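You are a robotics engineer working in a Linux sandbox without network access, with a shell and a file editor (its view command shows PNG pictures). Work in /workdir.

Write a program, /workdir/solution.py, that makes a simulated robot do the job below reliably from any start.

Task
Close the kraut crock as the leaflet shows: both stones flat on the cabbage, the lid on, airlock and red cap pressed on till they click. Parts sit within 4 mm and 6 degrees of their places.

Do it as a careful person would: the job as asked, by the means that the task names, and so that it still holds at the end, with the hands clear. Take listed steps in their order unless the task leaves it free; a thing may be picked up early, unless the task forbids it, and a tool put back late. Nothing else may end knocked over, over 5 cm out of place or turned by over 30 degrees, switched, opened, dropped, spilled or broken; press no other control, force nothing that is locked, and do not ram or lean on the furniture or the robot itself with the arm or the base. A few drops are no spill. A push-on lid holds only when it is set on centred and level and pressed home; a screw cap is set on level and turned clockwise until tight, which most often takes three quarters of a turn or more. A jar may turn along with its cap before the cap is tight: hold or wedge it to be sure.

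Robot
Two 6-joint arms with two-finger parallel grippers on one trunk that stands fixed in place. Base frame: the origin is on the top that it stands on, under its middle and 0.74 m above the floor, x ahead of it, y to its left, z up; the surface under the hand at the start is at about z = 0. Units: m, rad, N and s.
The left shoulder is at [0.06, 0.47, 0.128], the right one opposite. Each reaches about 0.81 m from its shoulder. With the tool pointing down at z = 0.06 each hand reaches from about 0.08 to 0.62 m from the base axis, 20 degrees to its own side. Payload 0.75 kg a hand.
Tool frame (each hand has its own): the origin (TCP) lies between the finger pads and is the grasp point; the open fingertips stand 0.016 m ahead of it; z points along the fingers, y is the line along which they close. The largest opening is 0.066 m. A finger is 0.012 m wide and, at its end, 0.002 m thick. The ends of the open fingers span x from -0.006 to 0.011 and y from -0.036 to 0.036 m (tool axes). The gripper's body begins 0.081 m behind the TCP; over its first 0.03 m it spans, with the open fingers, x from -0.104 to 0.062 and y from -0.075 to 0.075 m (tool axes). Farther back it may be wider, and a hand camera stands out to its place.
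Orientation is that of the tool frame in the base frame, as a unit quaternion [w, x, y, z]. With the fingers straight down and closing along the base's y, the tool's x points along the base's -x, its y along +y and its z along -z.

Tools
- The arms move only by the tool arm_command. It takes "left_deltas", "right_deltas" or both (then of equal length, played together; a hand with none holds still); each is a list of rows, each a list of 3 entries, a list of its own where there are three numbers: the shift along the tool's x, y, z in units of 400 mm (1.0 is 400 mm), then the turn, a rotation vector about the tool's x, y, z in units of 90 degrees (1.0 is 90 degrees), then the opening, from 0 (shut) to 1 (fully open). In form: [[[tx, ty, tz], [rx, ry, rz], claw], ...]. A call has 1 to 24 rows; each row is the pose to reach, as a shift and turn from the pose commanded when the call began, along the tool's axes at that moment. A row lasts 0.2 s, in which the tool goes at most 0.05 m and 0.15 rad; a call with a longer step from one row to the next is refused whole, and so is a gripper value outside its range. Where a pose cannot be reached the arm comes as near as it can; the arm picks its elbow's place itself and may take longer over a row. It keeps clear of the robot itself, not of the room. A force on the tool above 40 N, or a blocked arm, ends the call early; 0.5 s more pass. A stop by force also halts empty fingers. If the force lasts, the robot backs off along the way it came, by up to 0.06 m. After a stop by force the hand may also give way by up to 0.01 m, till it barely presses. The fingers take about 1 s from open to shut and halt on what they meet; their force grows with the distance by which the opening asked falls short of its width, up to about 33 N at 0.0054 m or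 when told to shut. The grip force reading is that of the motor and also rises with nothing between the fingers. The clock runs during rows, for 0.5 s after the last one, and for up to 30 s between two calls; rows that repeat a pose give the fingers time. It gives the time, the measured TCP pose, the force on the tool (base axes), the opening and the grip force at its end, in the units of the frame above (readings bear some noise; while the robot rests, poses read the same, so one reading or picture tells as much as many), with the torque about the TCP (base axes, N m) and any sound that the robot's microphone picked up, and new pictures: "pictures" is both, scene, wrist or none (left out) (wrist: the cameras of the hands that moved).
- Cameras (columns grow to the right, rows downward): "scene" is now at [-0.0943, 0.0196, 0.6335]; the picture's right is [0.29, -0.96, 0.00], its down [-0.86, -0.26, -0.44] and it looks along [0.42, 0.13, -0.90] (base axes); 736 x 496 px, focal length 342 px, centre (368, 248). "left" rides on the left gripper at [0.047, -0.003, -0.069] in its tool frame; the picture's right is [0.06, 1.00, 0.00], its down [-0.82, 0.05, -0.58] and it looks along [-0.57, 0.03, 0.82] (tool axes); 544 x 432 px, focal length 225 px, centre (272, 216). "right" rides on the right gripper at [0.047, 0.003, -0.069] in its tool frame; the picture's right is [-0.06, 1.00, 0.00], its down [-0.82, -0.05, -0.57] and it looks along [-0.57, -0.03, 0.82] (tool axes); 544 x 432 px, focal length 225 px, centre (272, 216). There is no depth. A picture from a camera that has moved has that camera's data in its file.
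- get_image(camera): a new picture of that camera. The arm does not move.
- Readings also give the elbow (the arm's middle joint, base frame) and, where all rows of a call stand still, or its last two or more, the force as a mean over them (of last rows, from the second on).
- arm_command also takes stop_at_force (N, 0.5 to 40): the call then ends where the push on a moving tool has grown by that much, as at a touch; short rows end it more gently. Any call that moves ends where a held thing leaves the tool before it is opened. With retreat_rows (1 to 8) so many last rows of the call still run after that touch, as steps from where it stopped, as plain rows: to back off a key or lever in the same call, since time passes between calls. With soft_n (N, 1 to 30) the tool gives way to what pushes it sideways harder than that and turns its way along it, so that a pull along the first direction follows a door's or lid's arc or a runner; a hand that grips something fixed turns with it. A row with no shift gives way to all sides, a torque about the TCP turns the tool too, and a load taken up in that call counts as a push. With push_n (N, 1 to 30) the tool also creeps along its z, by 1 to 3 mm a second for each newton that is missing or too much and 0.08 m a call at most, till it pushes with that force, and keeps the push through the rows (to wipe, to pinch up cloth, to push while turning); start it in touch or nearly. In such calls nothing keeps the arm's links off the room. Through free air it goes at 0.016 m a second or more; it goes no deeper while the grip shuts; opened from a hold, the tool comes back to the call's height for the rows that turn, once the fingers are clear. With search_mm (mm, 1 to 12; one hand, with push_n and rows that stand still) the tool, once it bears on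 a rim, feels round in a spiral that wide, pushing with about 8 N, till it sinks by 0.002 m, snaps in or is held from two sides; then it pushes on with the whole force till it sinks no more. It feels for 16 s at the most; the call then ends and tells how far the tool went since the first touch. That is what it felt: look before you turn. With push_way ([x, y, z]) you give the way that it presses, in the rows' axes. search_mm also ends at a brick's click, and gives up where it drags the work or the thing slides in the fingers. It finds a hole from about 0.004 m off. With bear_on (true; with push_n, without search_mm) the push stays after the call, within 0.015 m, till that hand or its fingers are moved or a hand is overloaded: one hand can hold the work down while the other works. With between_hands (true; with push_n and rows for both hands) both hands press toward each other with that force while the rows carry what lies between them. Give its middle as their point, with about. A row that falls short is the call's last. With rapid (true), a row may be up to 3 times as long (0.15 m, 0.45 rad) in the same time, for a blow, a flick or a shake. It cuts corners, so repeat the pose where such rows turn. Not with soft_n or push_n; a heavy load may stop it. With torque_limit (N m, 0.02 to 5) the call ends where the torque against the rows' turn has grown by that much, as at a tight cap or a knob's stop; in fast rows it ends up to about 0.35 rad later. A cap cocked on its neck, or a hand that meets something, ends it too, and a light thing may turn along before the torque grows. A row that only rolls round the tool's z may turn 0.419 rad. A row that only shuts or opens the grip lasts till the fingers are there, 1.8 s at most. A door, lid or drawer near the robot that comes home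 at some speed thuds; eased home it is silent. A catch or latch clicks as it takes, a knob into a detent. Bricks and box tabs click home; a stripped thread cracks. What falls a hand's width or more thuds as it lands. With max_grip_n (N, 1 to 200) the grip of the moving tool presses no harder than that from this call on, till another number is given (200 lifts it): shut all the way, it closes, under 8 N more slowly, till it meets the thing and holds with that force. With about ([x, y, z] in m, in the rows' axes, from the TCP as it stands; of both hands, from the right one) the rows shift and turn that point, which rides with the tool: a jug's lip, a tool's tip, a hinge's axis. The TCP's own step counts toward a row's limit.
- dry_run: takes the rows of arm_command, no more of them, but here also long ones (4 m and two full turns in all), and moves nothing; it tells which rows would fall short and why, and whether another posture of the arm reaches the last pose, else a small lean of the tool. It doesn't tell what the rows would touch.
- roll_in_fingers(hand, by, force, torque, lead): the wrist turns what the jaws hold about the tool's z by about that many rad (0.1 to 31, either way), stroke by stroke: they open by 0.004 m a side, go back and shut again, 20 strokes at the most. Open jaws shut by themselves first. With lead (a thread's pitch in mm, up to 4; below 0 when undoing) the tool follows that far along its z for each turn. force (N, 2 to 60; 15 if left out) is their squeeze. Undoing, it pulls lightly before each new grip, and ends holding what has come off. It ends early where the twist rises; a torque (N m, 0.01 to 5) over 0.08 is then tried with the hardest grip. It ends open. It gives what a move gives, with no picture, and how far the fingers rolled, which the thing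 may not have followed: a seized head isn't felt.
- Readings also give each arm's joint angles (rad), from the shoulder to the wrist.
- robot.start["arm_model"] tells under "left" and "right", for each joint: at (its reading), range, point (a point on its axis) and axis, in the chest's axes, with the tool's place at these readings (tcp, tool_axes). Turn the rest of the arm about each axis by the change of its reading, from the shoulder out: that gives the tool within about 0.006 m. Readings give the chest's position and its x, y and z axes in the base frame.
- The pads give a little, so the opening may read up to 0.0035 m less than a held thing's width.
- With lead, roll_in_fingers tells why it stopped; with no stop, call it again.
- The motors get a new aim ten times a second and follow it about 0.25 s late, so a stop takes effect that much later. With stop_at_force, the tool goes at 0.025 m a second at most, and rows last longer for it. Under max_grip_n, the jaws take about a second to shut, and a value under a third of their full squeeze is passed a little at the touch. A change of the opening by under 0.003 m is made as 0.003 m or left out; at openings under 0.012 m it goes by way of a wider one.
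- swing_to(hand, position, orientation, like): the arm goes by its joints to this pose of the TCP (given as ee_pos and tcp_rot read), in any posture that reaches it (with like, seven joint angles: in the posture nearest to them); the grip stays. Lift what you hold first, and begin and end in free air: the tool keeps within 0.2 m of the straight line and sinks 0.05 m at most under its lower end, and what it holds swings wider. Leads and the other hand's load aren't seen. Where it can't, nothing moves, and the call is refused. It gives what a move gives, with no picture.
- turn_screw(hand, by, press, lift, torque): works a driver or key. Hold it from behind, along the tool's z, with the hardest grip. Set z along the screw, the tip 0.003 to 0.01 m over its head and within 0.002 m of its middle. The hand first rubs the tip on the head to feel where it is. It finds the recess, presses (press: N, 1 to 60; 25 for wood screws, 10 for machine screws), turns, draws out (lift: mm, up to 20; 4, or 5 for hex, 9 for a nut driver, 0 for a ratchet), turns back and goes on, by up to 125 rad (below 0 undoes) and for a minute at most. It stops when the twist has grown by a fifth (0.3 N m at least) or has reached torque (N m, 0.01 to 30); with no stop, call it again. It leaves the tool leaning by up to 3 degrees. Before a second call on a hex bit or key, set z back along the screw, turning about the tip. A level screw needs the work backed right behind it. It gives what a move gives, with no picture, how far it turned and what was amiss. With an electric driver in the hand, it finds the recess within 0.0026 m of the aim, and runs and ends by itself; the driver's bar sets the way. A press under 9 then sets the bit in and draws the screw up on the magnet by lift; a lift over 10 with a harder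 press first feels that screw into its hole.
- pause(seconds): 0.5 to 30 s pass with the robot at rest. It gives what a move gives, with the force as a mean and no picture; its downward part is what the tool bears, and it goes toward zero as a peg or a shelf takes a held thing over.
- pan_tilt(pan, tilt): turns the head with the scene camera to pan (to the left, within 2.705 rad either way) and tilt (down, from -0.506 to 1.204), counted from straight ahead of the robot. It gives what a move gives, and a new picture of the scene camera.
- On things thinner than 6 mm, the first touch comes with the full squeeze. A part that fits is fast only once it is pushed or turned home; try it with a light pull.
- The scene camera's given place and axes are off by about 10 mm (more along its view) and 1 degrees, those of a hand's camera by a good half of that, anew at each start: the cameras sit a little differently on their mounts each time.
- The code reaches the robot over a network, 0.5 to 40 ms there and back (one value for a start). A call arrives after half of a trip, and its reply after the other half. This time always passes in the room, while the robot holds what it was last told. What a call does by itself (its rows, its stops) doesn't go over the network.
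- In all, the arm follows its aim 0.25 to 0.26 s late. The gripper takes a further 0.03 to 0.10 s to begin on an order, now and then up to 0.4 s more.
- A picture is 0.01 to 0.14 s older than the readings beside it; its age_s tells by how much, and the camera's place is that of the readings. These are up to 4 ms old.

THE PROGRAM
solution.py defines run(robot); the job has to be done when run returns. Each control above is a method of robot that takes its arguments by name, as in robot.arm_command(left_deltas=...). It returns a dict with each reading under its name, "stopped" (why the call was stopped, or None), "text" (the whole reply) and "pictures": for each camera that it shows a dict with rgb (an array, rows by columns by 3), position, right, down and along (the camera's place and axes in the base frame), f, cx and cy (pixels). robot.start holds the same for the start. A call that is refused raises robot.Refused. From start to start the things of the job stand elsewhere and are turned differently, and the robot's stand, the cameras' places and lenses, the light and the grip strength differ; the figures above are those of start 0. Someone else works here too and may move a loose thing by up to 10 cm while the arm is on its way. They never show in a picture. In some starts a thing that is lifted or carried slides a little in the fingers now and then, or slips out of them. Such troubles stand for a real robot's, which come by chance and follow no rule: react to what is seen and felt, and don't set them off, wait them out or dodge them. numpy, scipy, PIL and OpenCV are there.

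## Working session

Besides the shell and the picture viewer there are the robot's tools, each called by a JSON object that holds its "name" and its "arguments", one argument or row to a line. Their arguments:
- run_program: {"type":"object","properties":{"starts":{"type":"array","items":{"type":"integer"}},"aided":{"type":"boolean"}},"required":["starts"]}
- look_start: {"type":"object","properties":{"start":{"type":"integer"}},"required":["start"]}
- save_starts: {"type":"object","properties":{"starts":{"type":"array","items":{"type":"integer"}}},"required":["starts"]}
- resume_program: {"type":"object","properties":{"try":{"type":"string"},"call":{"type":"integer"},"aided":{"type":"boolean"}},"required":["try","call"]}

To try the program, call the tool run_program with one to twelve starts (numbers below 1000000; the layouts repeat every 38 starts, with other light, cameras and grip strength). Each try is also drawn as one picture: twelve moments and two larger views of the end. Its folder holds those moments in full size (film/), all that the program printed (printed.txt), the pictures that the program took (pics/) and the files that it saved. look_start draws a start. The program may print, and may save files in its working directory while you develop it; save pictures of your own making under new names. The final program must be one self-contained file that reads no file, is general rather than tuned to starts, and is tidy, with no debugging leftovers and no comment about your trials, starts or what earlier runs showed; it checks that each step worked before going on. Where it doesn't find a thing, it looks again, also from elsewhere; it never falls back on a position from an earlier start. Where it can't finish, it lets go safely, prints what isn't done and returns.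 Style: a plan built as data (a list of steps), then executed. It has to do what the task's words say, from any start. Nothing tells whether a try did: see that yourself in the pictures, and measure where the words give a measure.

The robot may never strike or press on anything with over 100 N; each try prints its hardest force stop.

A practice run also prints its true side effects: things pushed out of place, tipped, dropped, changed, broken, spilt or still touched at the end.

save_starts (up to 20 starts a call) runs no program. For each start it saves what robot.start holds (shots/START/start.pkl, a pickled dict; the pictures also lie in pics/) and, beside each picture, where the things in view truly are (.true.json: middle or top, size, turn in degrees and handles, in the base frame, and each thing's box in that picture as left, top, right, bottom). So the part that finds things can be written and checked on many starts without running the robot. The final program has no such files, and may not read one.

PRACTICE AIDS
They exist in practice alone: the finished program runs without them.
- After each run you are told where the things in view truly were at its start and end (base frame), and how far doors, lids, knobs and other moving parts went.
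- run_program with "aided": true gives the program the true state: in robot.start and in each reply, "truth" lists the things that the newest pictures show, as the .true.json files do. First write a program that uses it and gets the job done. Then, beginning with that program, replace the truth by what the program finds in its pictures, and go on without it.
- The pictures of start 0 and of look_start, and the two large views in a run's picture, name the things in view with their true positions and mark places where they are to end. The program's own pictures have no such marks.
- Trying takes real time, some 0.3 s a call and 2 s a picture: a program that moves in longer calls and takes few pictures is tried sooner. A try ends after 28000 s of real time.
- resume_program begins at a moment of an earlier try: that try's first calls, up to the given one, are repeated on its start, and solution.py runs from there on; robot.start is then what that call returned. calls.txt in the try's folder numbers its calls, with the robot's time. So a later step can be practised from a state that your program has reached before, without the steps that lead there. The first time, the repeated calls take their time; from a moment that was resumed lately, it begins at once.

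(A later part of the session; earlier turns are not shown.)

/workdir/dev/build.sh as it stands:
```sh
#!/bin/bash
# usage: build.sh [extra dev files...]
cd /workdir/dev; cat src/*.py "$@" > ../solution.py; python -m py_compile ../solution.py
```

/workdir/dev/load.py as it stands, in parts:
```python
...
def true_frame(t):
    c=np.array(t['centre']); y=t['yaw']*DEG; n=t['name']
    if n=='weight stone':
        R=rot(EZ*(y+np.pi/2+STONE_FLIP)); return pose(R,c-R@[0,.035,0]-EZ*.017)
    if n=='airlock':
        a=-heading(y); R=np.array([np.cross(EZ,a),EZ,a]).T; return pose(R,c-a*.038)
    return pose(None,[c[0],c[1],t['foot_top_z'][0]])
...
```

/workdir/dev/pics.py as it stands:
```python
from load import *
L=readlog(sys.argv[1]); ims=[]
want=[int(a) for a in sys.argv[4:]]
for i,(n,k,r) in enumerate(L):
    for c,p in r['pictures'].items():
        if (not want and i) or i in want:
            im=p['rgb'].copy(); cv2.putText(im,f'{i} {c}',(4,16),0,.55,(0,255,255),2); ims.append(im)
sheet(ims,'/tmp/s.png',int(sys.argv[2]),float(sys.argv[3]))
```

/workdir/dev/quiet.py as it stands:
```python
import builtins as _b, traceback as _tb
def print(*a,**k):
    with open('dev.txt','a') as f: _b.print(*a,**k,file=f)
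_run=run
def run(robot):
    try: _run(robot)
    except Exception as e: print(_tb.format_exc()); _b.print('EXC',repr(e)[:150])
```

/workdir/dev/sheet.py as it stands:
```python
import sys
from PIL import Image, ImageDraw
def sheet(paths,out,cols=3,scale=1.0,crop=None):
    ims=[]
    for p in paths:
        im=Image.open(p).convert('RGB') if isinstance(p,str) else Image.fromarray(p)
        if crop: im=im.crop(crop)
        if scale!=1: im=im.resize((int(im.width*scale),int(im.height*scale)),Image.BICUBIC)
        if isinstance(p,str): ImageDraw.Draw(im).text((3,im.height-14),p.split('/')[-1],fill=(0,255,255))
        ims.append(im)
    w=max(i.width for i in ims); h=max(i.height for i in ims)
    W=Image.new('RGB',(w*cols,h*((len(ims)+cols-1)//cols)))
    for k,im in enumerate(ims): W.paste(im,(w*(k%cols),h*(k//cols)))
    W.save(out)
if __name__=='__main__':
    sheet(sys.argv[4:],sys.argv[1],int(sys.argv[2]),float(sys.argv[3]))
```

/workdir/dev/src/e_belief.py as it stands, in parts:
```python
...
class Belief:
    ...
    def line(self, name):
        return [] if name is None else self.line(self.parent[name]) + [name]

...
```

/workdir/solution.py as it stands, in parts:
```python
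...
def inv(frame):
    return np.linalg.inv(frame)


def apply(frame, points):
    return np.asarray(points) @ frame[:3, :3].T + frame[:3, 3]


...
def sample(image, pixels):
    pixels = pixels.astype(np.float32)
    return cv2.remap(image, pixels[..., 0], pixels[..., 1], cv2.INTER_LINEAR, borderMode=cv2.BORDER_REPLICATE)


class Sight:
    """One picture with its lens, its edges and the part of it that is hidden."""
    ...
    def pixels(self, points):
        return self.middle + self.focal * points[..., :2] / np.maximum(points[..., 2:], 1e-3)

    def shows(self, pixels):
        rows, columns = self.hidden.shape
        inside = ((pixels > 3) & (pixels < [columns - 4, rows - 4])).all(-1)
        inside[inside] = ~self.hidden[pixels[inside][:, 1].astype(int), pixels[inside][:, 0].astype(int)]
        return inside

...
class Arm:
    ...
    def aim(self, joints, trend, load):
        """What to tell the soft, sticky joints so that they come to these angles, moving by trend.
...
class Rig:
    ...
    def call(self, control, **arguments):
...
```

```bash
cd /workdir/dev; tail -n +62 ../runs/011_start9/dev.txt | grep -v "TRUE lid" | cut -c1-150 | sed 's/  */ /g'; python pics.py 011_start9 4 .75 57 58 63 64 82 86 111 112 113 131 132 135 136
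```

```text
 grip 0.0304 32.6
 see 44 right airlock q 0.89 n 160 sur 0.1 [ 0.3 -0.1 0.2 0. 0. -0. ]
 after grip [-0. -0.3 -0.2 -0. 0.2 0. ]
 move miss [-0.5 -0.3 -1. -0.3 0.2 -0.4] F [ 0.1 0.3 -1.2] open 30.4 33.5
 see 46 right airlock q 0.87 n 160 sur 0.0 [ 0. -0. 0. 0. -0. 0.]
 after lift [-0.1 -0.2 -0.2 -0.1 0.2 0. ]
 TRUE airlock [ 413. -510. 55.] tilt 90 | belief-true [2.1 1.7 0. ] tilt 90.6
 travel miss [-1.6 -0.6 0.1 -0.1 0.2 0. ]
 travel miss [-0.4 0.5 -0.1 -0. -0.3 -0.2]
q [0.79, -0.18, 1.92, 1.09, 0.68, -1.27]
 move miss [ 0. -0.5 1. -0.1 0.3 -0.1] F [0.4 0.7 0.5] open 30.4 33.4
 see 50 right airlock q 0.78 n 161 sur 1.1 [-0.1 -0. -0.3 0.4 0. -0.2]
 see 50 right lid q 0.88 n 24 sur 1.8 [ 1.9 -0.3 0.9 -0.9 0.1 0.6]
 at 45 [ 1.4 -2.5 45.9 -0.9 -0.1 -0.4]
 TRUE airlock [293. -74. 221.] tilt 0 | belief-true [-0.5 -1.3 2.6] tilt 0.6
 move miss [-0.5 -0.1 0.7 -0.1 0.1 0.1] F [0.3 0.5 1.1] open 30.4 33.1
 see 52 right airlock q 0.80 n 161 sur 0.1 [ 0. -0. -0.1 0.1 -0. 0. ]
 see 52 right lid q 0.89 n 113 sur 0.9 [-0.7 0.1 0.4 0.1 -0.1 0.3]
 at 28 [-1.5 -0.5 28.5 -0.1 -0.1 0.1]
 TRUE airlock [291. -72. 204.] tilt 1 | belief-true [-1. -1.8 2.2] tilt 0.2
 move miss [ 0.7 -0.3 -0.2 0.2 0. -0. ] F [-0.4 0.6 1. ] open 30.4 33.3
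 see 54 right airlock q 0.80 n 161 sur 0.0 [ 0. 0. -0. -0. -0. 0.]
 see 54 right lid q 0.86 n 137 sur 0.5 [-0. 0.3 -0.3 0.1 -0. -0. ]
 at 25 [ 0.7 0.2 24.6 0.3 0. -0. ]
 TRUE airlock [294. -72. 200.] tilt 1 | belief-true [-1.7 -1.5 2.4] tilt 0.6
 move miss [ 0.5 0. -1. 0.1 0.2 -0.3] F [ 1.2 1. -0.7] open 30.4 33.3
 see 56 right airlock q 0.81 n 161 sur 0.0 [-0. 0. 0. -0. 0. 0.]
 see 56 right lid q 0.85 n 144 sur 0.4 [ 0.2 -0.1 0.1 -0. -0. 0.1]
 at 25 [ 0.4 0. 24. 0.1 0.2 -0.3]
 TRUE airlock [293. -72. 199.] tilt 1 | belief-true [-0.9 -1.5 2.7] tilt 0.5
 move miss [ 0.6 0. -0.5 -0.1 -0.2 -0. ] F [0.6 0.6 1.7] open 30.4 32.5
 see 59 right airlock q 0.81 n 155 sur 0.0 [ 0. 0. -0. -0. 0. 0.]
 see 59 right lid q 0.83 n 191 sur 0.5 [-0.3 -0.2 -0. -0. 0. -0. ]
 at 17 [ 0.6 -0.1 16.6 -0.1 -0.1 0. ]
 TRUE airlock [293. -72. 192.] tilt 1 | belief-true [-0.9 -1.5 2.3] tilt 0.2
 move miss [ 0.4 0.3 0.4 -0. -0.1 0.1] F [0.3 0.2 1.6] open 30.4 32.5
 see 61 right airlock q 0.81 n 148 sur 0.1 [-0.1 0. 0.1 -0.1 0. -0.1]
 see 61 right lid q 0.81 n 224 sur 0.7 [-0. -0.1 0.2 -0.2 0. 0. ]
 at 12 [ 0.5 0.2 12.4 -0. -0.2 0. ]
 TRUE airlock [293. -72. 187.] tilt 1 | belief-true [-1. -1.3 3.1] tilt 0.3
 PUSH 2 miss [ 0.5 4.7 5.4 15.7 -2.1 -20. ] W [ 0.7 0.9 1.5 0. 0. -0. ]
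 see 65 right airlock q 0.82 n 144 sur 0.0 [-0. -0. 0.1 -0.1 0. 0. ]
 see 65 right lid q 0.82 n 237 sur 0.5 [ 0. -0.2 0.3 -0.2 0. 0. ]
 at [ 0.2 -0.1 9.7 -0. -0.1 -0. ] in hand [-0.1 -0.2 -0.2 -0.3 0.1 0.2]
 TRUE airlock [293. -72. 185.] tilt 1 | belief-true [-1.2 -1.5 2.3] tilt 0.3
 PUSH 4 miss [ 0.2 4.4 4.2 -2.7 -1.2 -0.9] W [ 0.7 1. 1.9 0. 0. -0. ]
 see 67 right airlock q 0.82 n 139 sur 0.8 [-0. -0. 0.4 -0.6 0. 0. ]
 see 67 right lid q 0.79 n 228 sur 1.0 [ 0.2 0.1 -0.6 -0.1 -0. 0. ]
 at [-0.2 -0.1 5.7 0.1 0.1 0. ] in hand [-0.1 -0.5 -0.2 0.2 0.1 0.2]
 TRUE airlock [292. -73. 180.] tilt 1 | belief-true [-0.5 -0.7 3.4] tilt 0.5
 PUSH 6 miss [ 1.6 4.8 6.6 3.8 -4.9 -9.3] W [ 1. 1. 4. -0. -0. 0.1]
 see 69 right airlock q 0.81 n 129 sur 3.6 [ 0. -0.1 0.9 -1.2 0.1 0.1]
 see 69 right lid q 0.72 n 192 sur 2.0 [ 0.3 0.3 -1. 0. -0. 0. ]
 at [ 0.1 0.6 0.9 0.7 -0.1 -0. ] in hand [-0. -0.8 -0.1 1.4 0.1 0.2]
 TRUE airlock [292. -73. 176.] tilt 2 | belief-true [-0.5 -0.6 2.6] tilt 1.1
 PUSH 9 miss [ -1.4 1.1 4.8 20.5 3.3 -21.8] W [ 0.6 1.3 11.5 0. -0.1 -0.1]
 see 71 right airlock q 0.80 n 129 sur 0.0 [-0. 0. 0.1 -0. 0. -0. ]
 see 71 right lid q 0.79 n 190 sur 0.2 [-0. 0.1 -0.2 -0. 0. -0.1]
 at [-0.1 0.5 0.5 0.4 -0. 0.1] in hand [-0. -0.7 -0.1 1.4 0.1 0.1]
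 TRUE airlock [292. -73. 175.] tilt 1 | belief-true [-0.7 -0.5 3.2] tilt 0.8
 PUSH 12 miss [ 0.2 2.5 0.3 6.8 1.6 -13.9] W [-0.9 0.2 14.7 0. -0. -0.1]
 see 73 right airlock q 0.81 n 129 sur 0.5 [-0. 0.1 -0.4 0.5 -0. -0.1]
 see 73 right lid q 0.77 n 191 sur 0.7 [ 0.1 -0.4 -0.2 -0.1 0. -0. ]
 at [ 0.2 0.2 0.4 -0.4 -0.3 0.3] in hand [-0.1 -0.6 -0.2 1. 0.1 0.1]
 TRUE airlock [292. -73. 175.] tilt 0 | belief-true [-0.5 -0.3 3. ] tilt 0.2
 #74 arm_command None ['heard: snap']
 PUSH 16 miss [ 0.5 4. -0.9 6.9 0.6 -9.7] W [ 0.8 3. 19. 0. -0. -0. ]
 see 75 right airlock q 0.77 n 132 sur 1.7 [ 0.1 0.2 -0.7 0.8 -0.1 0.1]
 see 75 right lid q 0.80 n 184 sur 0.5 [ 0.1 0.2 -0.5 0. -0. 0.1]
 at [ 0.2 0.6 -0.4 -0.6 0. 0.1] in hand [-0. -0.5 -0.2 0.3 0.2 0.2]
 TRUE airlock [292. -73. 174.] tilt 0 | belief-true [-0.3 0.2 3.2] tilt 0.3
 PUSH 20 miss [ 1.7 3.3 -4.7 -4.9 -1.1 -1.2] W [ 1.4 3.5 23. -0. 0. 0. ]
 see 77 right airlock q 0.78 n 134 sur 1.6 [ 0.3 0.2 -0.6 0.7 -0.1 0.3]
 see 77 right lid q 0.77 n 185 sur 0.1 [-0.1 0. -0.2 -0. -0. 0. ]
 at [ 0.2 0.5 -0.4 -0.7 0.1 0.2] in hand [ 0. -0.4 -0.3 -0.3 0.5 0.1]
 TRUE airlock [292. -73. 174.] tilt 0 | belief-true [-0.3 0.2 3.2] tilt 0.4
 PUSH 25 miss [ 2.1 3.3 -2.7 2.9 -2. -10.7] W [ 0.1 1.5 29. -0. 0. 0. ]
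 see 79 right airlock q 0.77 n 136 sur 2.1 [ 0.3 0.3 -0.6 0.8 -0.1 0.3]
 see 79 right lid q 0.78 n 185 sur 0.3 [-0. -0. -0.1 -0.1 0. 0. ]
 at [ 0.3 0.5 -0.4 -0.8 -0.1 0.2] in hand [ 0. -0.2 -0.5 -1.1 0.8 0.1]
 TRUE airlock [292. -73. 174.] tilt 0 | belief-true [-0.3 0.2 3.2] tilt 0.4
 PUSH 0 miss [ 2.7 2.1 -1.5 6.7 -2.6 -8.8] W [ 0.5 0.4 -1.2 -0.1 0. -0. ]
 see 81 right airlock q 0.80 n 139 sur 1.9 [ 0.1 0.2 -0.7 0.9 -0.1 0.1]
 see 81 right lid q 0.77 n 185 sur 0.5 [ 0.1 0.2 -0.1 -0.2 0. 0. ]
 at [ 0.3 0.6 -0.4 -0.8 0. 0. ] in hand [ 0.1 0. -0.6 -1.9 0.9 0.1]
 TRUE airlock [292. -73. 174.] tilt 0 | belief-true [-0.3 0.2 3.3] tilt 0.4
 move miss [-1.3 2.6 -0. 0.2 -0.3 0.5] F [ 1.6 2.2 -1.4] open 66.0 0.0
 see 84 right airlock q 0.81 n 127 sur 3.6 [ 0.3 -1.9 -1.4 1. -0. -0.1]
 see 84 right lid q 0.77 n 157 sur 0.4 [-0.1 0.4 -0.2 0. 0. -0. ]
 TRUE airlock [292. -73. 174.] tilt 0 | belief-true [0.1 0.9 2.7] tilt 0.9
 travel miss [-1.6 0.4 -0.7 -0. 0.1 0.4]
 see 86 right cap q 0.93 n 56 sur 8.9 [ 1.4 0.3 3.1 1.4 -0. -0. ]
 move miss [ 0.5 -0.7 1.1 0.1 -0.1 -0.3] F [-1.8 0.5 0.9] open 66.0 0.0
 see 88 right cap q 0.89 n 78 sur 2.5 [ 0.2 -0. -0.8 0.5 0.2 0.3]
 move miss [-0.6 0.5 -0.8 0.1 0. -0.1] F [0.1 0.1 1.8] open 66.0 0.0
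 see 90 right cap q 0.86 n 98 sur 3.3 [-0.1 -0. -0.4 -0.4 -0.3 -0.5]
 move miss [ 0.5 -0.9 1. -0.1 -0.1 0.3] F [ 2.5 -0.8 -0.9] open 66.0 0.1
 see 92 right cap q 0.87 n 99 sur 1.3 [ 0.1 -0.1 0.3 -0.1 -0.2 -0.2]
 before grip [ 0.4 -0.9 1.1 0. -0.1 0.3]
 grip 0.0374 32.5
 see 94 right cap q 0.94 n 67 sur 2.3 [-1.5 0.1 -0. -0. -0.3 -0.4]
 after grip [ 0.4 -0.3 0.9 0.5 -0.2 0.4]
 move miss [-2.1 -0.1 -0.9 0. 0.2 -0.5] F [-0.5 -0.3 -1.4] open 37.4 32.7
 see 96 right cap q 0.79 n 66 sur 1.3 [ 0. 0.2 -0.4 2.1 -0.2 -0.1]
 after lift [-0.1 -0.1 0.5 -0.1 -2.2 0.5]
 TRUE cap [ 338. -574. 46.] tilt 0 | belief-true [2.5 0.7 0.4] tilt 2.4
 travel miss [ 0.9 -0.1 -1.3 0. 0.2 -0.4]
 travel miss [-1.1 0.2 -0.3 0. 0. 0.4]
 move miss [-0.3 -0.4 1.1 0.1 0.1 -0. ] F [2.1 4.2 0.7] open 37.4 32.7
 see 102 right cap q 0.85 n 68 sur 9.4 [-0.1 -0.2 0.4 -1.8 -0. -0.1]
 see 102 right airlock q 0.75 n 91 sur 12.6 [-0.1 -0.6 -2.3 -1.4 0.3 0.4]
 at 35 [ 1.3 3.1 35.3 0.1 -0.6 -0.1]
 TRUE cap [293. -70. 245.] tilt 1 | belief-true [-0.3 -0.8 2.7] tilt 0.7
 TRUE airlock [292. -73. 174.] tilt 0 | belief-true [-0.5 -0.7 3.5] tilt 0.2
 move miss [-0.5 -0.7 0.5 -0.2 -0.2 -0. ] F [1.9 3. 1.8] open 37.4 32.8
 see 104 right cap q 0.85 n 68 sur 0.6 [ 0. -0. 0.2 -0.3 0. -0. ]
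 see 104 right airlock q 0.66 n 73 sur 14.5 [-0.3 0.9 -2. 0.5 -0. 0. ]
 at 18 [-0.4 -0.2 17.1 0.3 -0.6 -0. ]
 TRUE cap [291. -73. 228.] tilt 1 | belief-true [ 0.1 -1. 1.9] tilt 0.6
 TRUE airlock [292. -73. 174.] tilt 0 | belief-true [-0.5 -0.8 3.8] tilt 0.1
 move miss [-0.9 -0.3 0.2 0.1 -0. -0.1] F [-1.3 -3. -1. ] open 37.4 33.3
 see 106 right cap q 0.85 n 68 sur 0.2 [ 0.1 -0. 0.1 -0.2 0.1 0.1]
 see 106 right airlock q 0.72 n 74 sur 26.6 [ 0.5 0.5 0.5 -1.2 0.3 0.4]
 at 15 [-0.9 -0.1 15.2 -0.2 0.1 -0.1]
 TRUE cap [291. -74. 226.] tilt 1 | belief-true [-0.4 -0.1 2. ] tilt 0.3
 TRUE airlock [292. -73. 174.] tilt 0 | belief-true [-0.6 -0.8 3.8] tilt 0.4
 move miss [-1.5 0.5 0.3 -0.2 0.1 0.3] F [-0.2 1.8 -0.7] open 37.4 32.8
 see 108 right cap q 0.88 n 67 sur 0.4 [ 0. -0. 0.1 -0.2 0.2 0.3]
 see 108 right airlock q 0.72 n 73 sur 9.0 [ 0.2 0.3 0.4 -0.6 0.2 0.3]
 at 15 [-1.6 0.5 15.3 -0.2 0.2 0.4]
 TRUE cap [290. -73. 226.] tilt 1 | belief-true [-0.1 -0.6 2.1] tilt 0.4
 TRUE airlock [292. -73. 174.] tilt 0 | belief-true [-0.6 -0.8 3.9] tilt 0.5
 move miss [ 0.9 -0.3 -2.6 -0.1 0. 0. ] F [0.8 1.5 0.3] open 37.4 32.9
 see 111 right cap q 0.89 n 67 sur 3.5 [ 0.1 0. 0.1 -0.4 0.7 0.9]
 see 111 right airlock q 0.78 n 66 sur 2.2 [ 0.4 0. 0.3 -0.1 0.2 0.3]
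 at 9 [ 0.9 -0.4 6.4 0.6 0.5 0.2]
 TRUE cap [293. -74. 217.] tilt 1 | belief-true [-0.6 -0.6 2.2] tilt 1.3
 TRUE airlock [292. -73. 174.] tilt 0 | belief-true [-0.7 -0.8 3.9] tilt 0.5
 PUSH 2 miss [ -4.4 -4.2 9.1 6.3 -10.9 -12.4] W [1.2 3.1 2.9 0. 0. 0.1]
 see 113 right cap q 0.88 n 67 sur 0.0 [ 0. 0. 0. -0. 0. 0.1]
 see 113 right airlock q 0.74 n 67 sur 3.3 [ 0.2 -0.3 0. -0.2 0.3 0.4]
 at [ 0.5 -0.3 6.2 0.3 -0.1 0.5] in hand [ 0.4 0. 1.1 -0.3 0.5 0.6]
 TRUE cap [293. -74. 217.] tilt 1 | belief-true [-1.1 -0.6 2. ] tilt 0.9
 TRUE airlock [292. -73. 174.] tilt 0 | belief-true [-0.7 -0.9 3.8] tilt 0.6
 PUSH 4 miss [-2.2 -0.1 4.8 5.6 -4. -8.4] W [ 0.2 1.2 1.1 0.1 -0.1 0. ]
 see 115 right cap q 0.87 n 68 sur 0.9 [-0. 0. -0.1 0.4 -0.5 -0.8]
 see 115 right airlock q 0.77 n 67 sur 4.3 [ 0.2 0.1 -0.8 -0.3 0.3 0.4]
 at [-0.1 0.2 4.6 -0.9 -0.5 0.3] in hand [ 0.2 -0.2 1. 0.4 -0.2 0.6]
 TRUE cap [292. -74. 215.] tilt 0 | belief-true [-0.8 -0. 2.5] tilt 0.4
 TRUE airlock [292. -73. 174.] tilt 0 | belief-true [-0.7 -0.9 3.9] tilt 0.7
 PUSH 6 miss [ 3.4 6.7 7.2 -0. -3.9 -0.7] W [ 2.1 5.2 2.4 -0. -0.1 -0. ]
 see 117 right cap q 0.89 n 67 sur 0.7 [-0. -0. 0.1 -0.4 0.4 0.6]
 see 117 right airlock q 0.73 n 63 sur 5.0 [ 1.3 -0.2 -0.9 -0.2 0.2 0.3]
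 at [-0.3 0.5 -1. 0.1 0.6 0.1] in hand [ 0.4 -0. 1.1 -0.1 0.4 0.7]
 TRUE cap [291. -74. 210.] tilt 1 | belief-true [-0.1 0.1 1.9] tilt 1.2
 TRUE airlock [291. -73. 174.] tilt 0 | belief-true [-0.1 -1. 3.9] tilt 0.8
 PUSH 9 miss [-3.5 0.2 1.3 9.4 -3.5 -8. ] W [ 1.4 3.6 10.9 -0.1 -0. -0. ]
 see 119 right cap q 0.88 n 67 sur 0.2 [-0. 0. -0. 0.3 -0.2 -0.3]
 see 119 right airlock q 0.78 n 62 sur 2.2 [ 0.4 -0.3 -0.2 -0.1 0.3 0.4]
 at [-0.1 0.5 -1. -0.2 -0. 0.5] in hand [ 0.3 -0.1 1.1 0.1 0.1 0.7]
 TRUE cap [291. -74. 210.] tilt 1 | belief-true [-0. 0.1 1.9] tilt 0.7
 TRUE airlock [291. -73. 174.] tilt 0 | belief-true [-0.1 -1. 3.9] tilt 0.8
 PUSH 12 miss [ 0.6 -0.6 1.9 1. -3.4 -6.6] W [ 0.8 1.6 13.5 0. -0.1 -0.1]
 see 121 right cap q 0.88 n 68 sur 1.4 [-0.1 0.2 -0.2 0.7 -0.6 -0.8]
 see 121 right airlock q 0.76 n 66 sur 1.2 [ 0.2 -0.1 -0.5 -0. 0.2 0.2]
 at [-0.3 0.5 -1. -1. -0.5 0.4] in hand [-0. -0.3 0.8 0.7 -0.9 0.6]
 TRUE cap [291. -74. 210.] tilt 0 | belief-true [-0.3 0.1 1.9] tilt 0.3
 TRUE airlock [291. -73. 174.] tilt 0 | belief-true [-0.2 -1. 3.9] tilt 0.8
 PUSH 16 miss [ 1.1 2.5 -2.6 1.2 1.6 -5.2] W [ 0.7 1.6 17.4 -0.1 -0.1 -0. ]
 see 123 right cap q 0.87 n 68 sur 0.1 [-0. 0.1 -0. 0.1 -0.1 -0.2]
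 see 123 right airlock q 0.78 n 66 sur 0.7 [ 0.4 -0.1 -0.4 -0.1 0.1 0.1]
 at [-0.3 0.6 -1.2 -0.2 -0.1 0.3] in hand [-0.1 -0.3 0.8 0.8 -1.1 0.7]
 TRUE cap [291. -73. 209.] tilt 1 | belief-true [-0.3 -0.9 2.7] tilt 0.6
 TRUE airlock [291. -73. 174.] tilt 0 | belief-true [-0.3 -1. 3.9] tilt 0.9
 #124 arm_command None ['heard: snap']
 PUSH 20 miss [ 1. 3. 0.1 -0.6 -2.9 -3.6] W [-0.5 -0.2 21. 0. -0.1 -0.1]
 see 125 right cap q 0.85 n 66 sur 0.6 [-0.1 0.3 -0.2 0.3 -0.3 -0.5]
 see 125 right airlock q 0.76 n 65 sur 1.0 [-0. -0.2 -0.2 -0.1 0.1 0.2]
 at [-0. 0.9 -2. -0.6 -0.4 0.3] in hand [-0.2 -0.3 0.5 1.1 -1.5 0.7]
 TRUE cap [291. -73. 209.] tilt 0 | belief-true [-0.1 -0.6 1.9] tilt 0.3
 TRUE airlock [291. -73. 174.] tilt 0 | belief-true [-0.3 -1.1 3.9] tilt 0.9
 PUSH 25 miss [ 4.1 20.3 10.8 -5.8 1. 2.5] W [ 1.7 3.9 21.2 -0. -0.1 -0.1]
 see 127 right cap q 0.61 n 39 sur 72.2 [ 0.9 4. 0.3 -6.4 1.6 1. ]
 see 127 right airlock q 0.53 n 77 sur 193.6 [-1.3 3.7 -4.4 -2.6 -1.5 -2.2]
 at [ 1.4 4.1 -19.2 2.7 1.3 -0.5] in hand [-1.5 0.2 -0.3 1.9 3.6 -0.3]
 TRUE cap [291. -73. 209.] tilt 0 | belief-true [ 1.4 1.8 -14.3] tilt 3.8
 TRUE airlock [291. -73. 174.] tilt 0 | belief-true [-0.1 -1.4 4.9] tilt 1.0
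 PUSH 0 miss [-2.9 -2.4 0.9 9.7 -9.2 -3.4] W [ 1.7 3.8 -0.4 0.1 0.1 -0. ]
 see 129 right cap q 0.65 n 34 sur 38.2 [ 1.4 0.1 3.4 -2. 2.5 3. ]
 see 129 right airlock q 0.55 n 80 sur 153.9 [-0.3 2.2 -3.4 -2.8 -1. -1.3]
 at [ 1.4 5.3 -20.6 4.2 3.5 1.1] in hand [-2.3 0.5 0.5 -0.9 7.4 -0. ]
 TRUE cap [289. -75. 210.] tilt 1 | belief-true [ 3.6 4.2 -16.1] tilt 6.2
 TRUE airlock [290. -74. 176.] tilt 1 | belief-true [ 1.1 -0.9 3.5] tilt 1.3
 move miss [-0.2 -1.4 1.6 0.5 -0.3 -0.3] F [ 0.6 0.2 -1.8] open 66.0 0.1
 see 133 right cap q 0.92 n 64 sur 110.3 [ 0.3 9.1 -7.8 4.1 -1.9 -2.9]
 see 133 right airlock q 0.49 n 91 sur 93.5 [ 1.4 0.8 -4.8 -1.7 -0.2 -0.2]
 TRUE cap [291. -73. 209.] tilt 0 | belief-true [ 0.9 1.1 -6.1] tilt 2.8
 TRUE airlock [291. -73. 174.] tilt 0 | belief-true [-0. -2. 5.8] tilt 1.2
```

View /tmp/s.png

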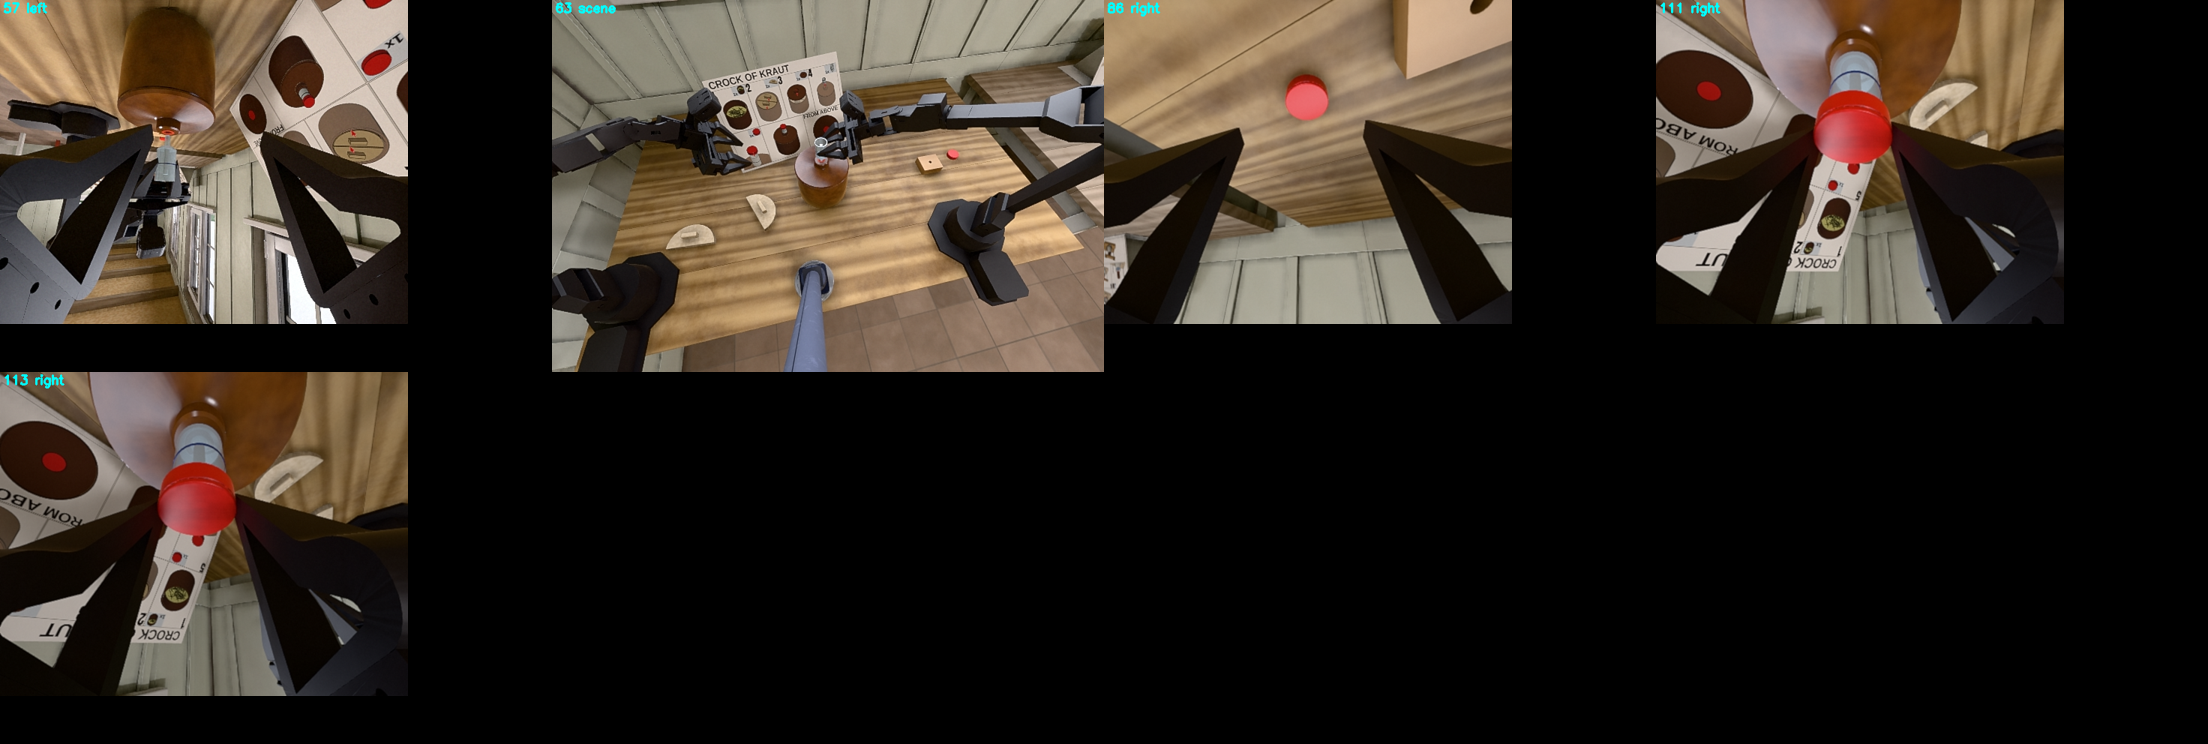

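```bash
cd /workdir/dev
cat > t16.py <<'E'
from load import *
def topdown(si,z,step=.002):
    X,Y=np.meshgrid(np.arange(-.15,.75,step),np.arange(-.75,.75,step),indexing='ij')
    px=si.pixels(apply(inv(si.told),np.dstack([X,Y,0*X+z]))); return sample(si.smooth,px),si.shows(px)
def feat(c): c=np.log(c+8); return np.stack([c[...,0]-c[...,1],c[...,1]-c[...,2],c.mean(-1)],-1)
PTS={'weight stone':[(x,y,.014) for x,y in((-.045,.015),(.045,.015),(0,.055),(0,.012),(.035,.04),(-.035,.04))],'airlock':[(0,0,z) for z in(.032,.04,.06,.066)],'airlock cap':[(0,0,.014),(.006,0,.014)],
 'crock lid':[(.055*np.cos(a),.055*np.sin(a),.017) for a in np.arange(12)*.52],'kraut crock':[(.03,0,.072),(.03,.02,.072),(.03,-.02,.072)],'drilled block':[(.02,.015,.028),(-.02,-.015,.028),(.02,-.015,.028)]}
R={k:[] for k in PTS}; W=[]; ims=[]
for s in range(38):
    r=pickle.load(open(f'../shots/{s}/start.pkl','rb')); si=Sight(r['pictures']['scene']); import json
    T=json.load(open(f'../shots/{s}/pics/000_scene.true.json')); T=T if isinstance(T,list) else T.get('things',T)
    im,ok=topdown(si,0); w=np.median(feat(im)[100:300,200:550][ok[100:300,200:550]],0); W.append(w)
    if s%4==1: ims.append((topdown(si,.014)[0]*ok[...,None]).astype(np.uint8)[::-1,::-1].copy())
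    for t in T:
        if t['name'] in PTS:
            px=si.pixels(apply(inv(si.told)@true_frame(t),PTS[t['name']])); R[t['name']].append(np.median(feat(sample(si.smooth,px[None])[0]),0)-w)
np.set_printoptions(precision=2)
print('wood',np.percentile(W,[0,10,50,90,100],axis=0).T)
for k,v in R.items(): print(k,np.percentile(v,[3,15,50,85,97],axis=0).T,sep='\n')
sheet(ims[:9],'/tmp/s.png',3,.75)
E
python t16.py
```

```text
wood [[0.11 0.16 0.2  0.25 0.37]
 [0.2  0.23 0.29 0.41 0.45]
 [4.55 4.73 4.95 5.11 5.33]]
weight stone
[[-0.14 -0.12 -0.09 -0.07 -0.02]
 [-0.21 -0.18 -0.13 -0.08  0.02]
 [-0.11  0.13  0.3   0.42  0.49]]
airlock
[[-0.3  -0.27 -0.25 -0.18 -0.03]
 [-0.46 -0.38 -0.32 -0.25 -0.07]
 [ 0.04  0.26  0.46  0.57  0.68]]
airlock cap
[[ 0.03  0.3   0.65  1.02  1.25]
 [-0.34 -0.31 -0.27 -0.13 -0.07]
 [-0.44 -0.26 -0.05  0.08  0.19]]
crock lid
[[-0.02  0.02  0.12  0.21  0.26]
 [-0.27 -0.21 -0.11  0.04  0.11]
 [-0.59 -0.41 -0.26 -0.05  0.11]]
kraut crock
[[-0.2  -0.19 -0.17 -0.15 -0.13]
 [-0.12 -0.07 -0.03  0.03  0.14]
 [-0.27  0.01  0.27  0.41  0.53]]
drilled block
[[-0.09 -0.02 -0.01  0.02  0.03]
 [-0.12 -0.1  -0.06 -0.01  0.06]
 [-0.21 -0.01  0.24  0.34  0.37]]
```

View /tmp/s.png

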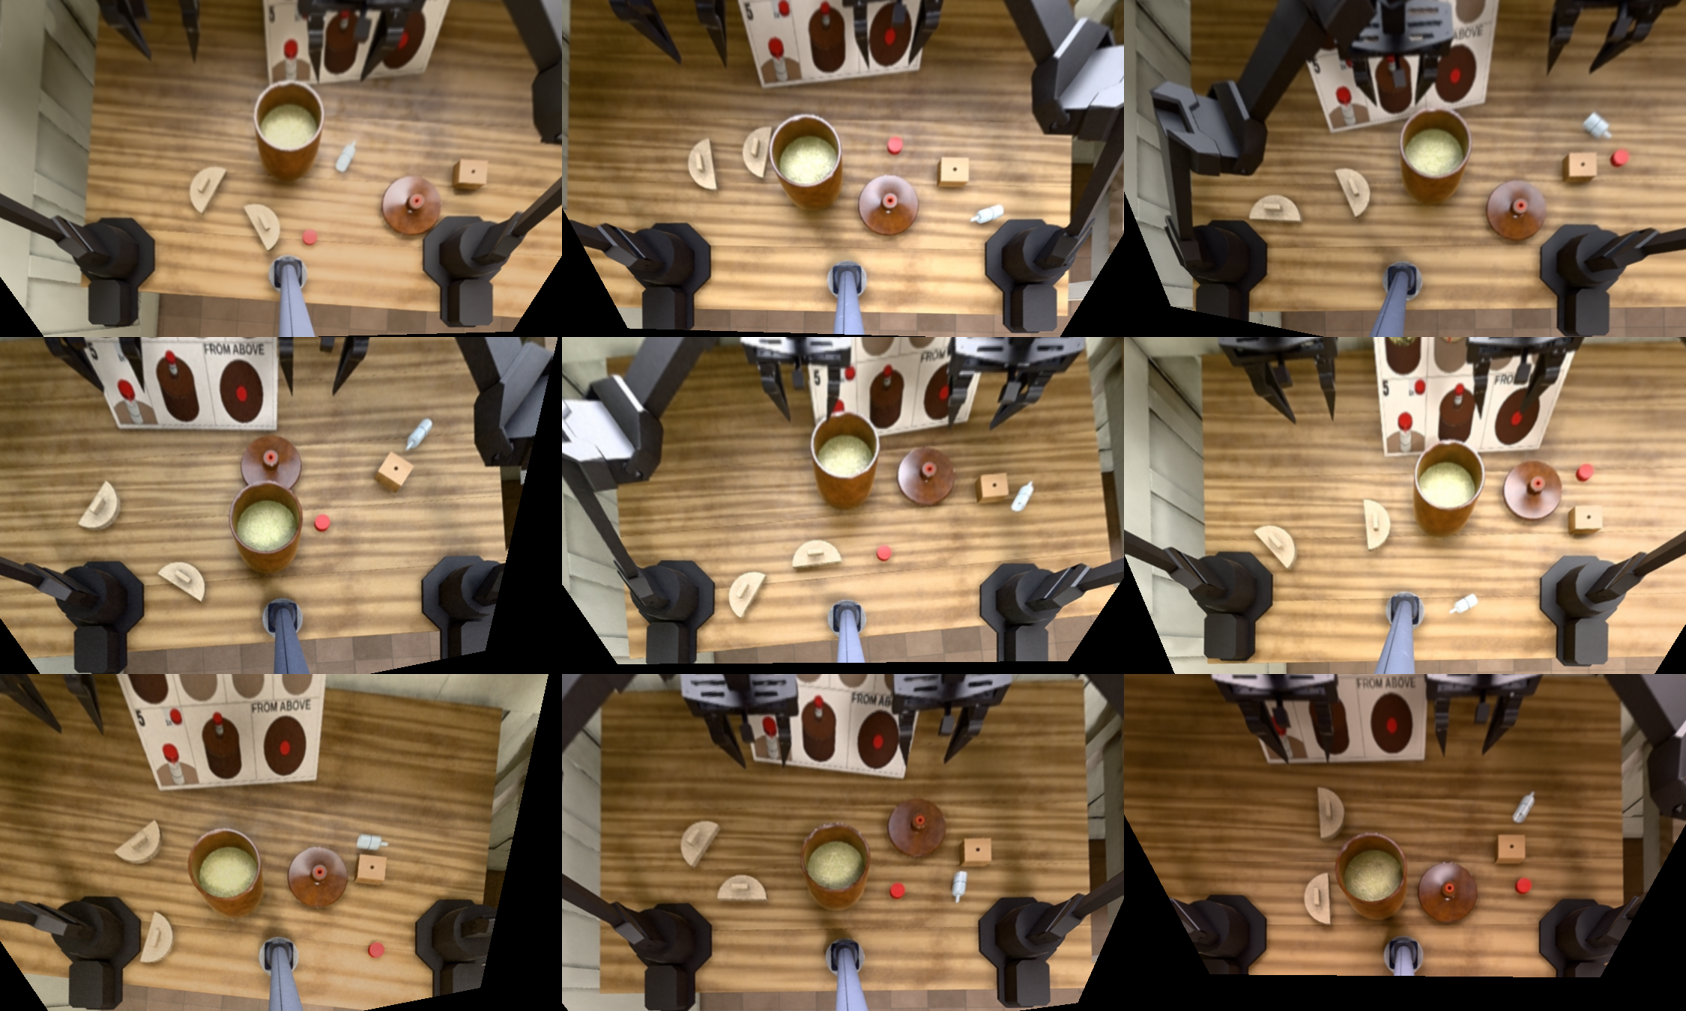

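```bash
cd /workdir/dev; cat > /tmp/v.py <<'E'
import sys; sys.path.insert(0,'/workdir/dev')
from load import *
ims=[]
for s in (0,1,4,8,10,16,19,20,21,23,27,28,30,31,36,37):
    r=pickle.load(open(f'../shots/{s}/start.pkl','rb')); si=Sight(r['pictures']['scene']); im=si.rgb.copy()
    for z,col in((0,(0,255,255)),(-.74,(255,0,255))):
        for y in (-.7,-.6,.6,.7):
            px=si.pixels(apply(inv(si.told),[[-.2,y,z],[.7 if z==0 else .1,y,z]])).astype(int); cv2.line(im,tuple(px[0].tolist()),tuple(px[1].tolist()),col,1)
    cv2.putText(im,str(s),(330,480),0,1,(0,255,255),2); ims.append(im)
sheet(ims,'/tmp/s.png',4,.62)
E
python /tmp/v.py
```

```text
(no output)
```

View /tmp/s.png

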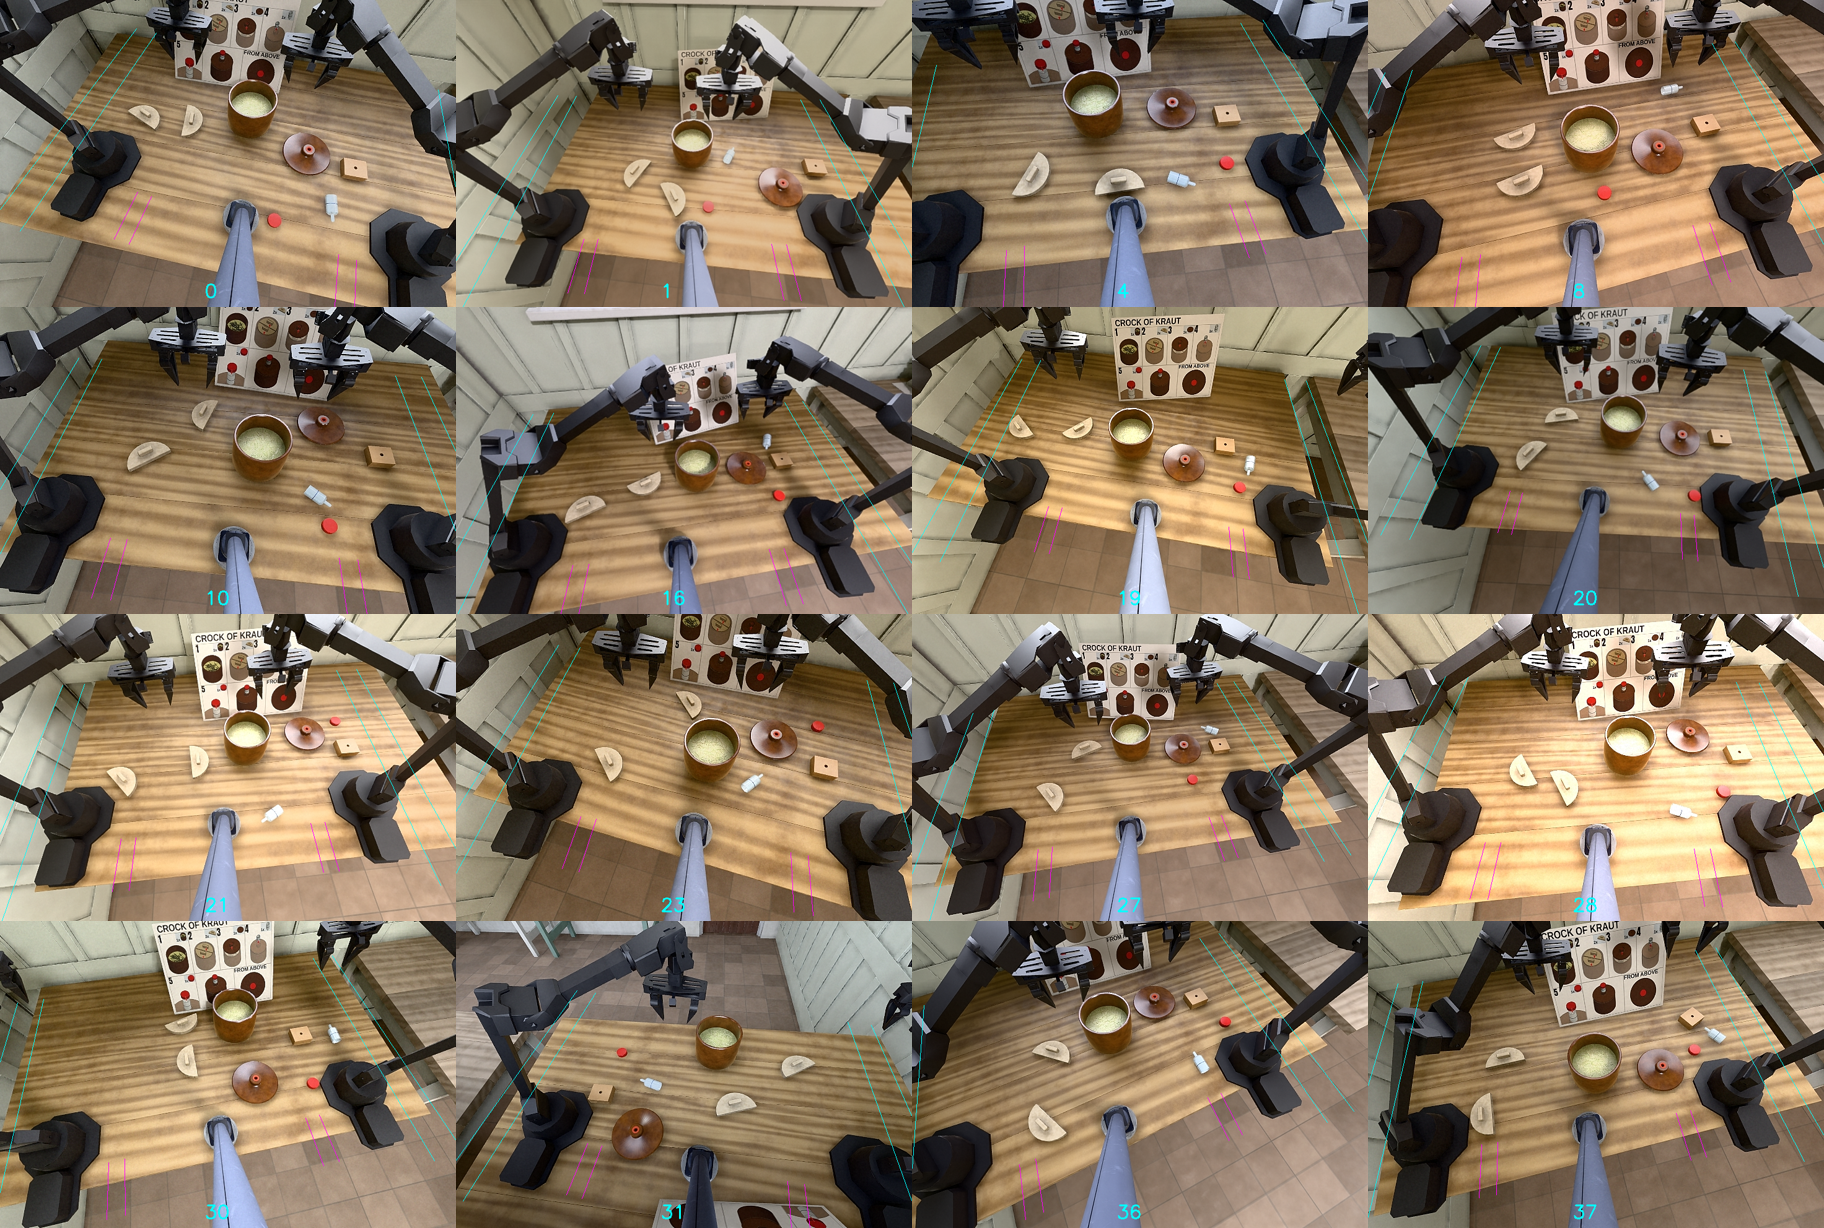

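{"name": "save_starts", "arguments": {
  "starts": [39,43,48,51,55,57,58,61,64,68,69,71,72,75,81,89,97,102,106,109]
}}

```text
shots/39: start.pkl, pics/000_scene.true.json, pics/000_right.true.json, pics/000_left.true.json
shots/43: start.pkl, pics/000_scene.true.json, pics/000_right.true.json, pics/000_left.true.json
shots/48: start.pkl, pics/000_scene.true.json, pics/000_right.true.json, pics/000_left.true.json
shots/51: start.pkl, pics/000_scene.true.json, pics/000_right.true.json, pics/000_left.true.json
shots/55: start.pkl, pics/000_scene.true.json, pics/000_right.true.json, pics/000_left.true.json
shots/57: start.pkl, pics/000_scene.true.json, pics/000_right.true.json, pics/000_left.true.json
shots/58: start.pkl, pics/000_scene.true.json, pics/000_right.true.json, pics/000_left.true.json
shots/61: start.pkl, pics/000_scene.true.json, pics/000_right.true.json, pics/000_left.true.json
shots/64: start.pkl, pics/000_scene.true.json, pics/000_right.true.json, pics/000_left.true.json
shots/68: start.pkl, pics/000_scene.true.json, pics/000_right.true.json, pics/000_left.true.json
shots/69: start.pkl, pics/000_scene.true.json, pics/000_right.true.json, pics/000_left.true.json
shots/71: start.pkl, pics/000_scene.true.json, pics/000_right.true.json, pics/000_left.true.json
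shots/72: start.pkl, pics/000_scene.true.json, pics/000_right.true.json, pics/000_left.true.json
shots/75: start.pkl, pics/000_scene.true.json, pics/000_right.true.json, pics/000_left.true.json
shots/81: start.pkl, pics/000_scene.true.json, pics/000_right.true.json, pics/000_left.true.json
shots/89: start.pkl, pics/000_scene.true.json, pics/000_right.true.json, pics/000_left.true.json
shots/97: start.pkl, pics/000_scene.true.json, pics/000_right.true.json, pics/000_left.true.json
shots/102: start.pkl, pics/000_scene.true.json, pics/000_right.true.json, pics/000_left.true.json
shots/106: start.pkl, pics/000_scene.true.json, pics/000_right.true.json, pics/000_left.true.json
shots/109: start.pkl, pics/000_scene.true.json, pics/000_right.true.json, pics/000_left.true.json
```

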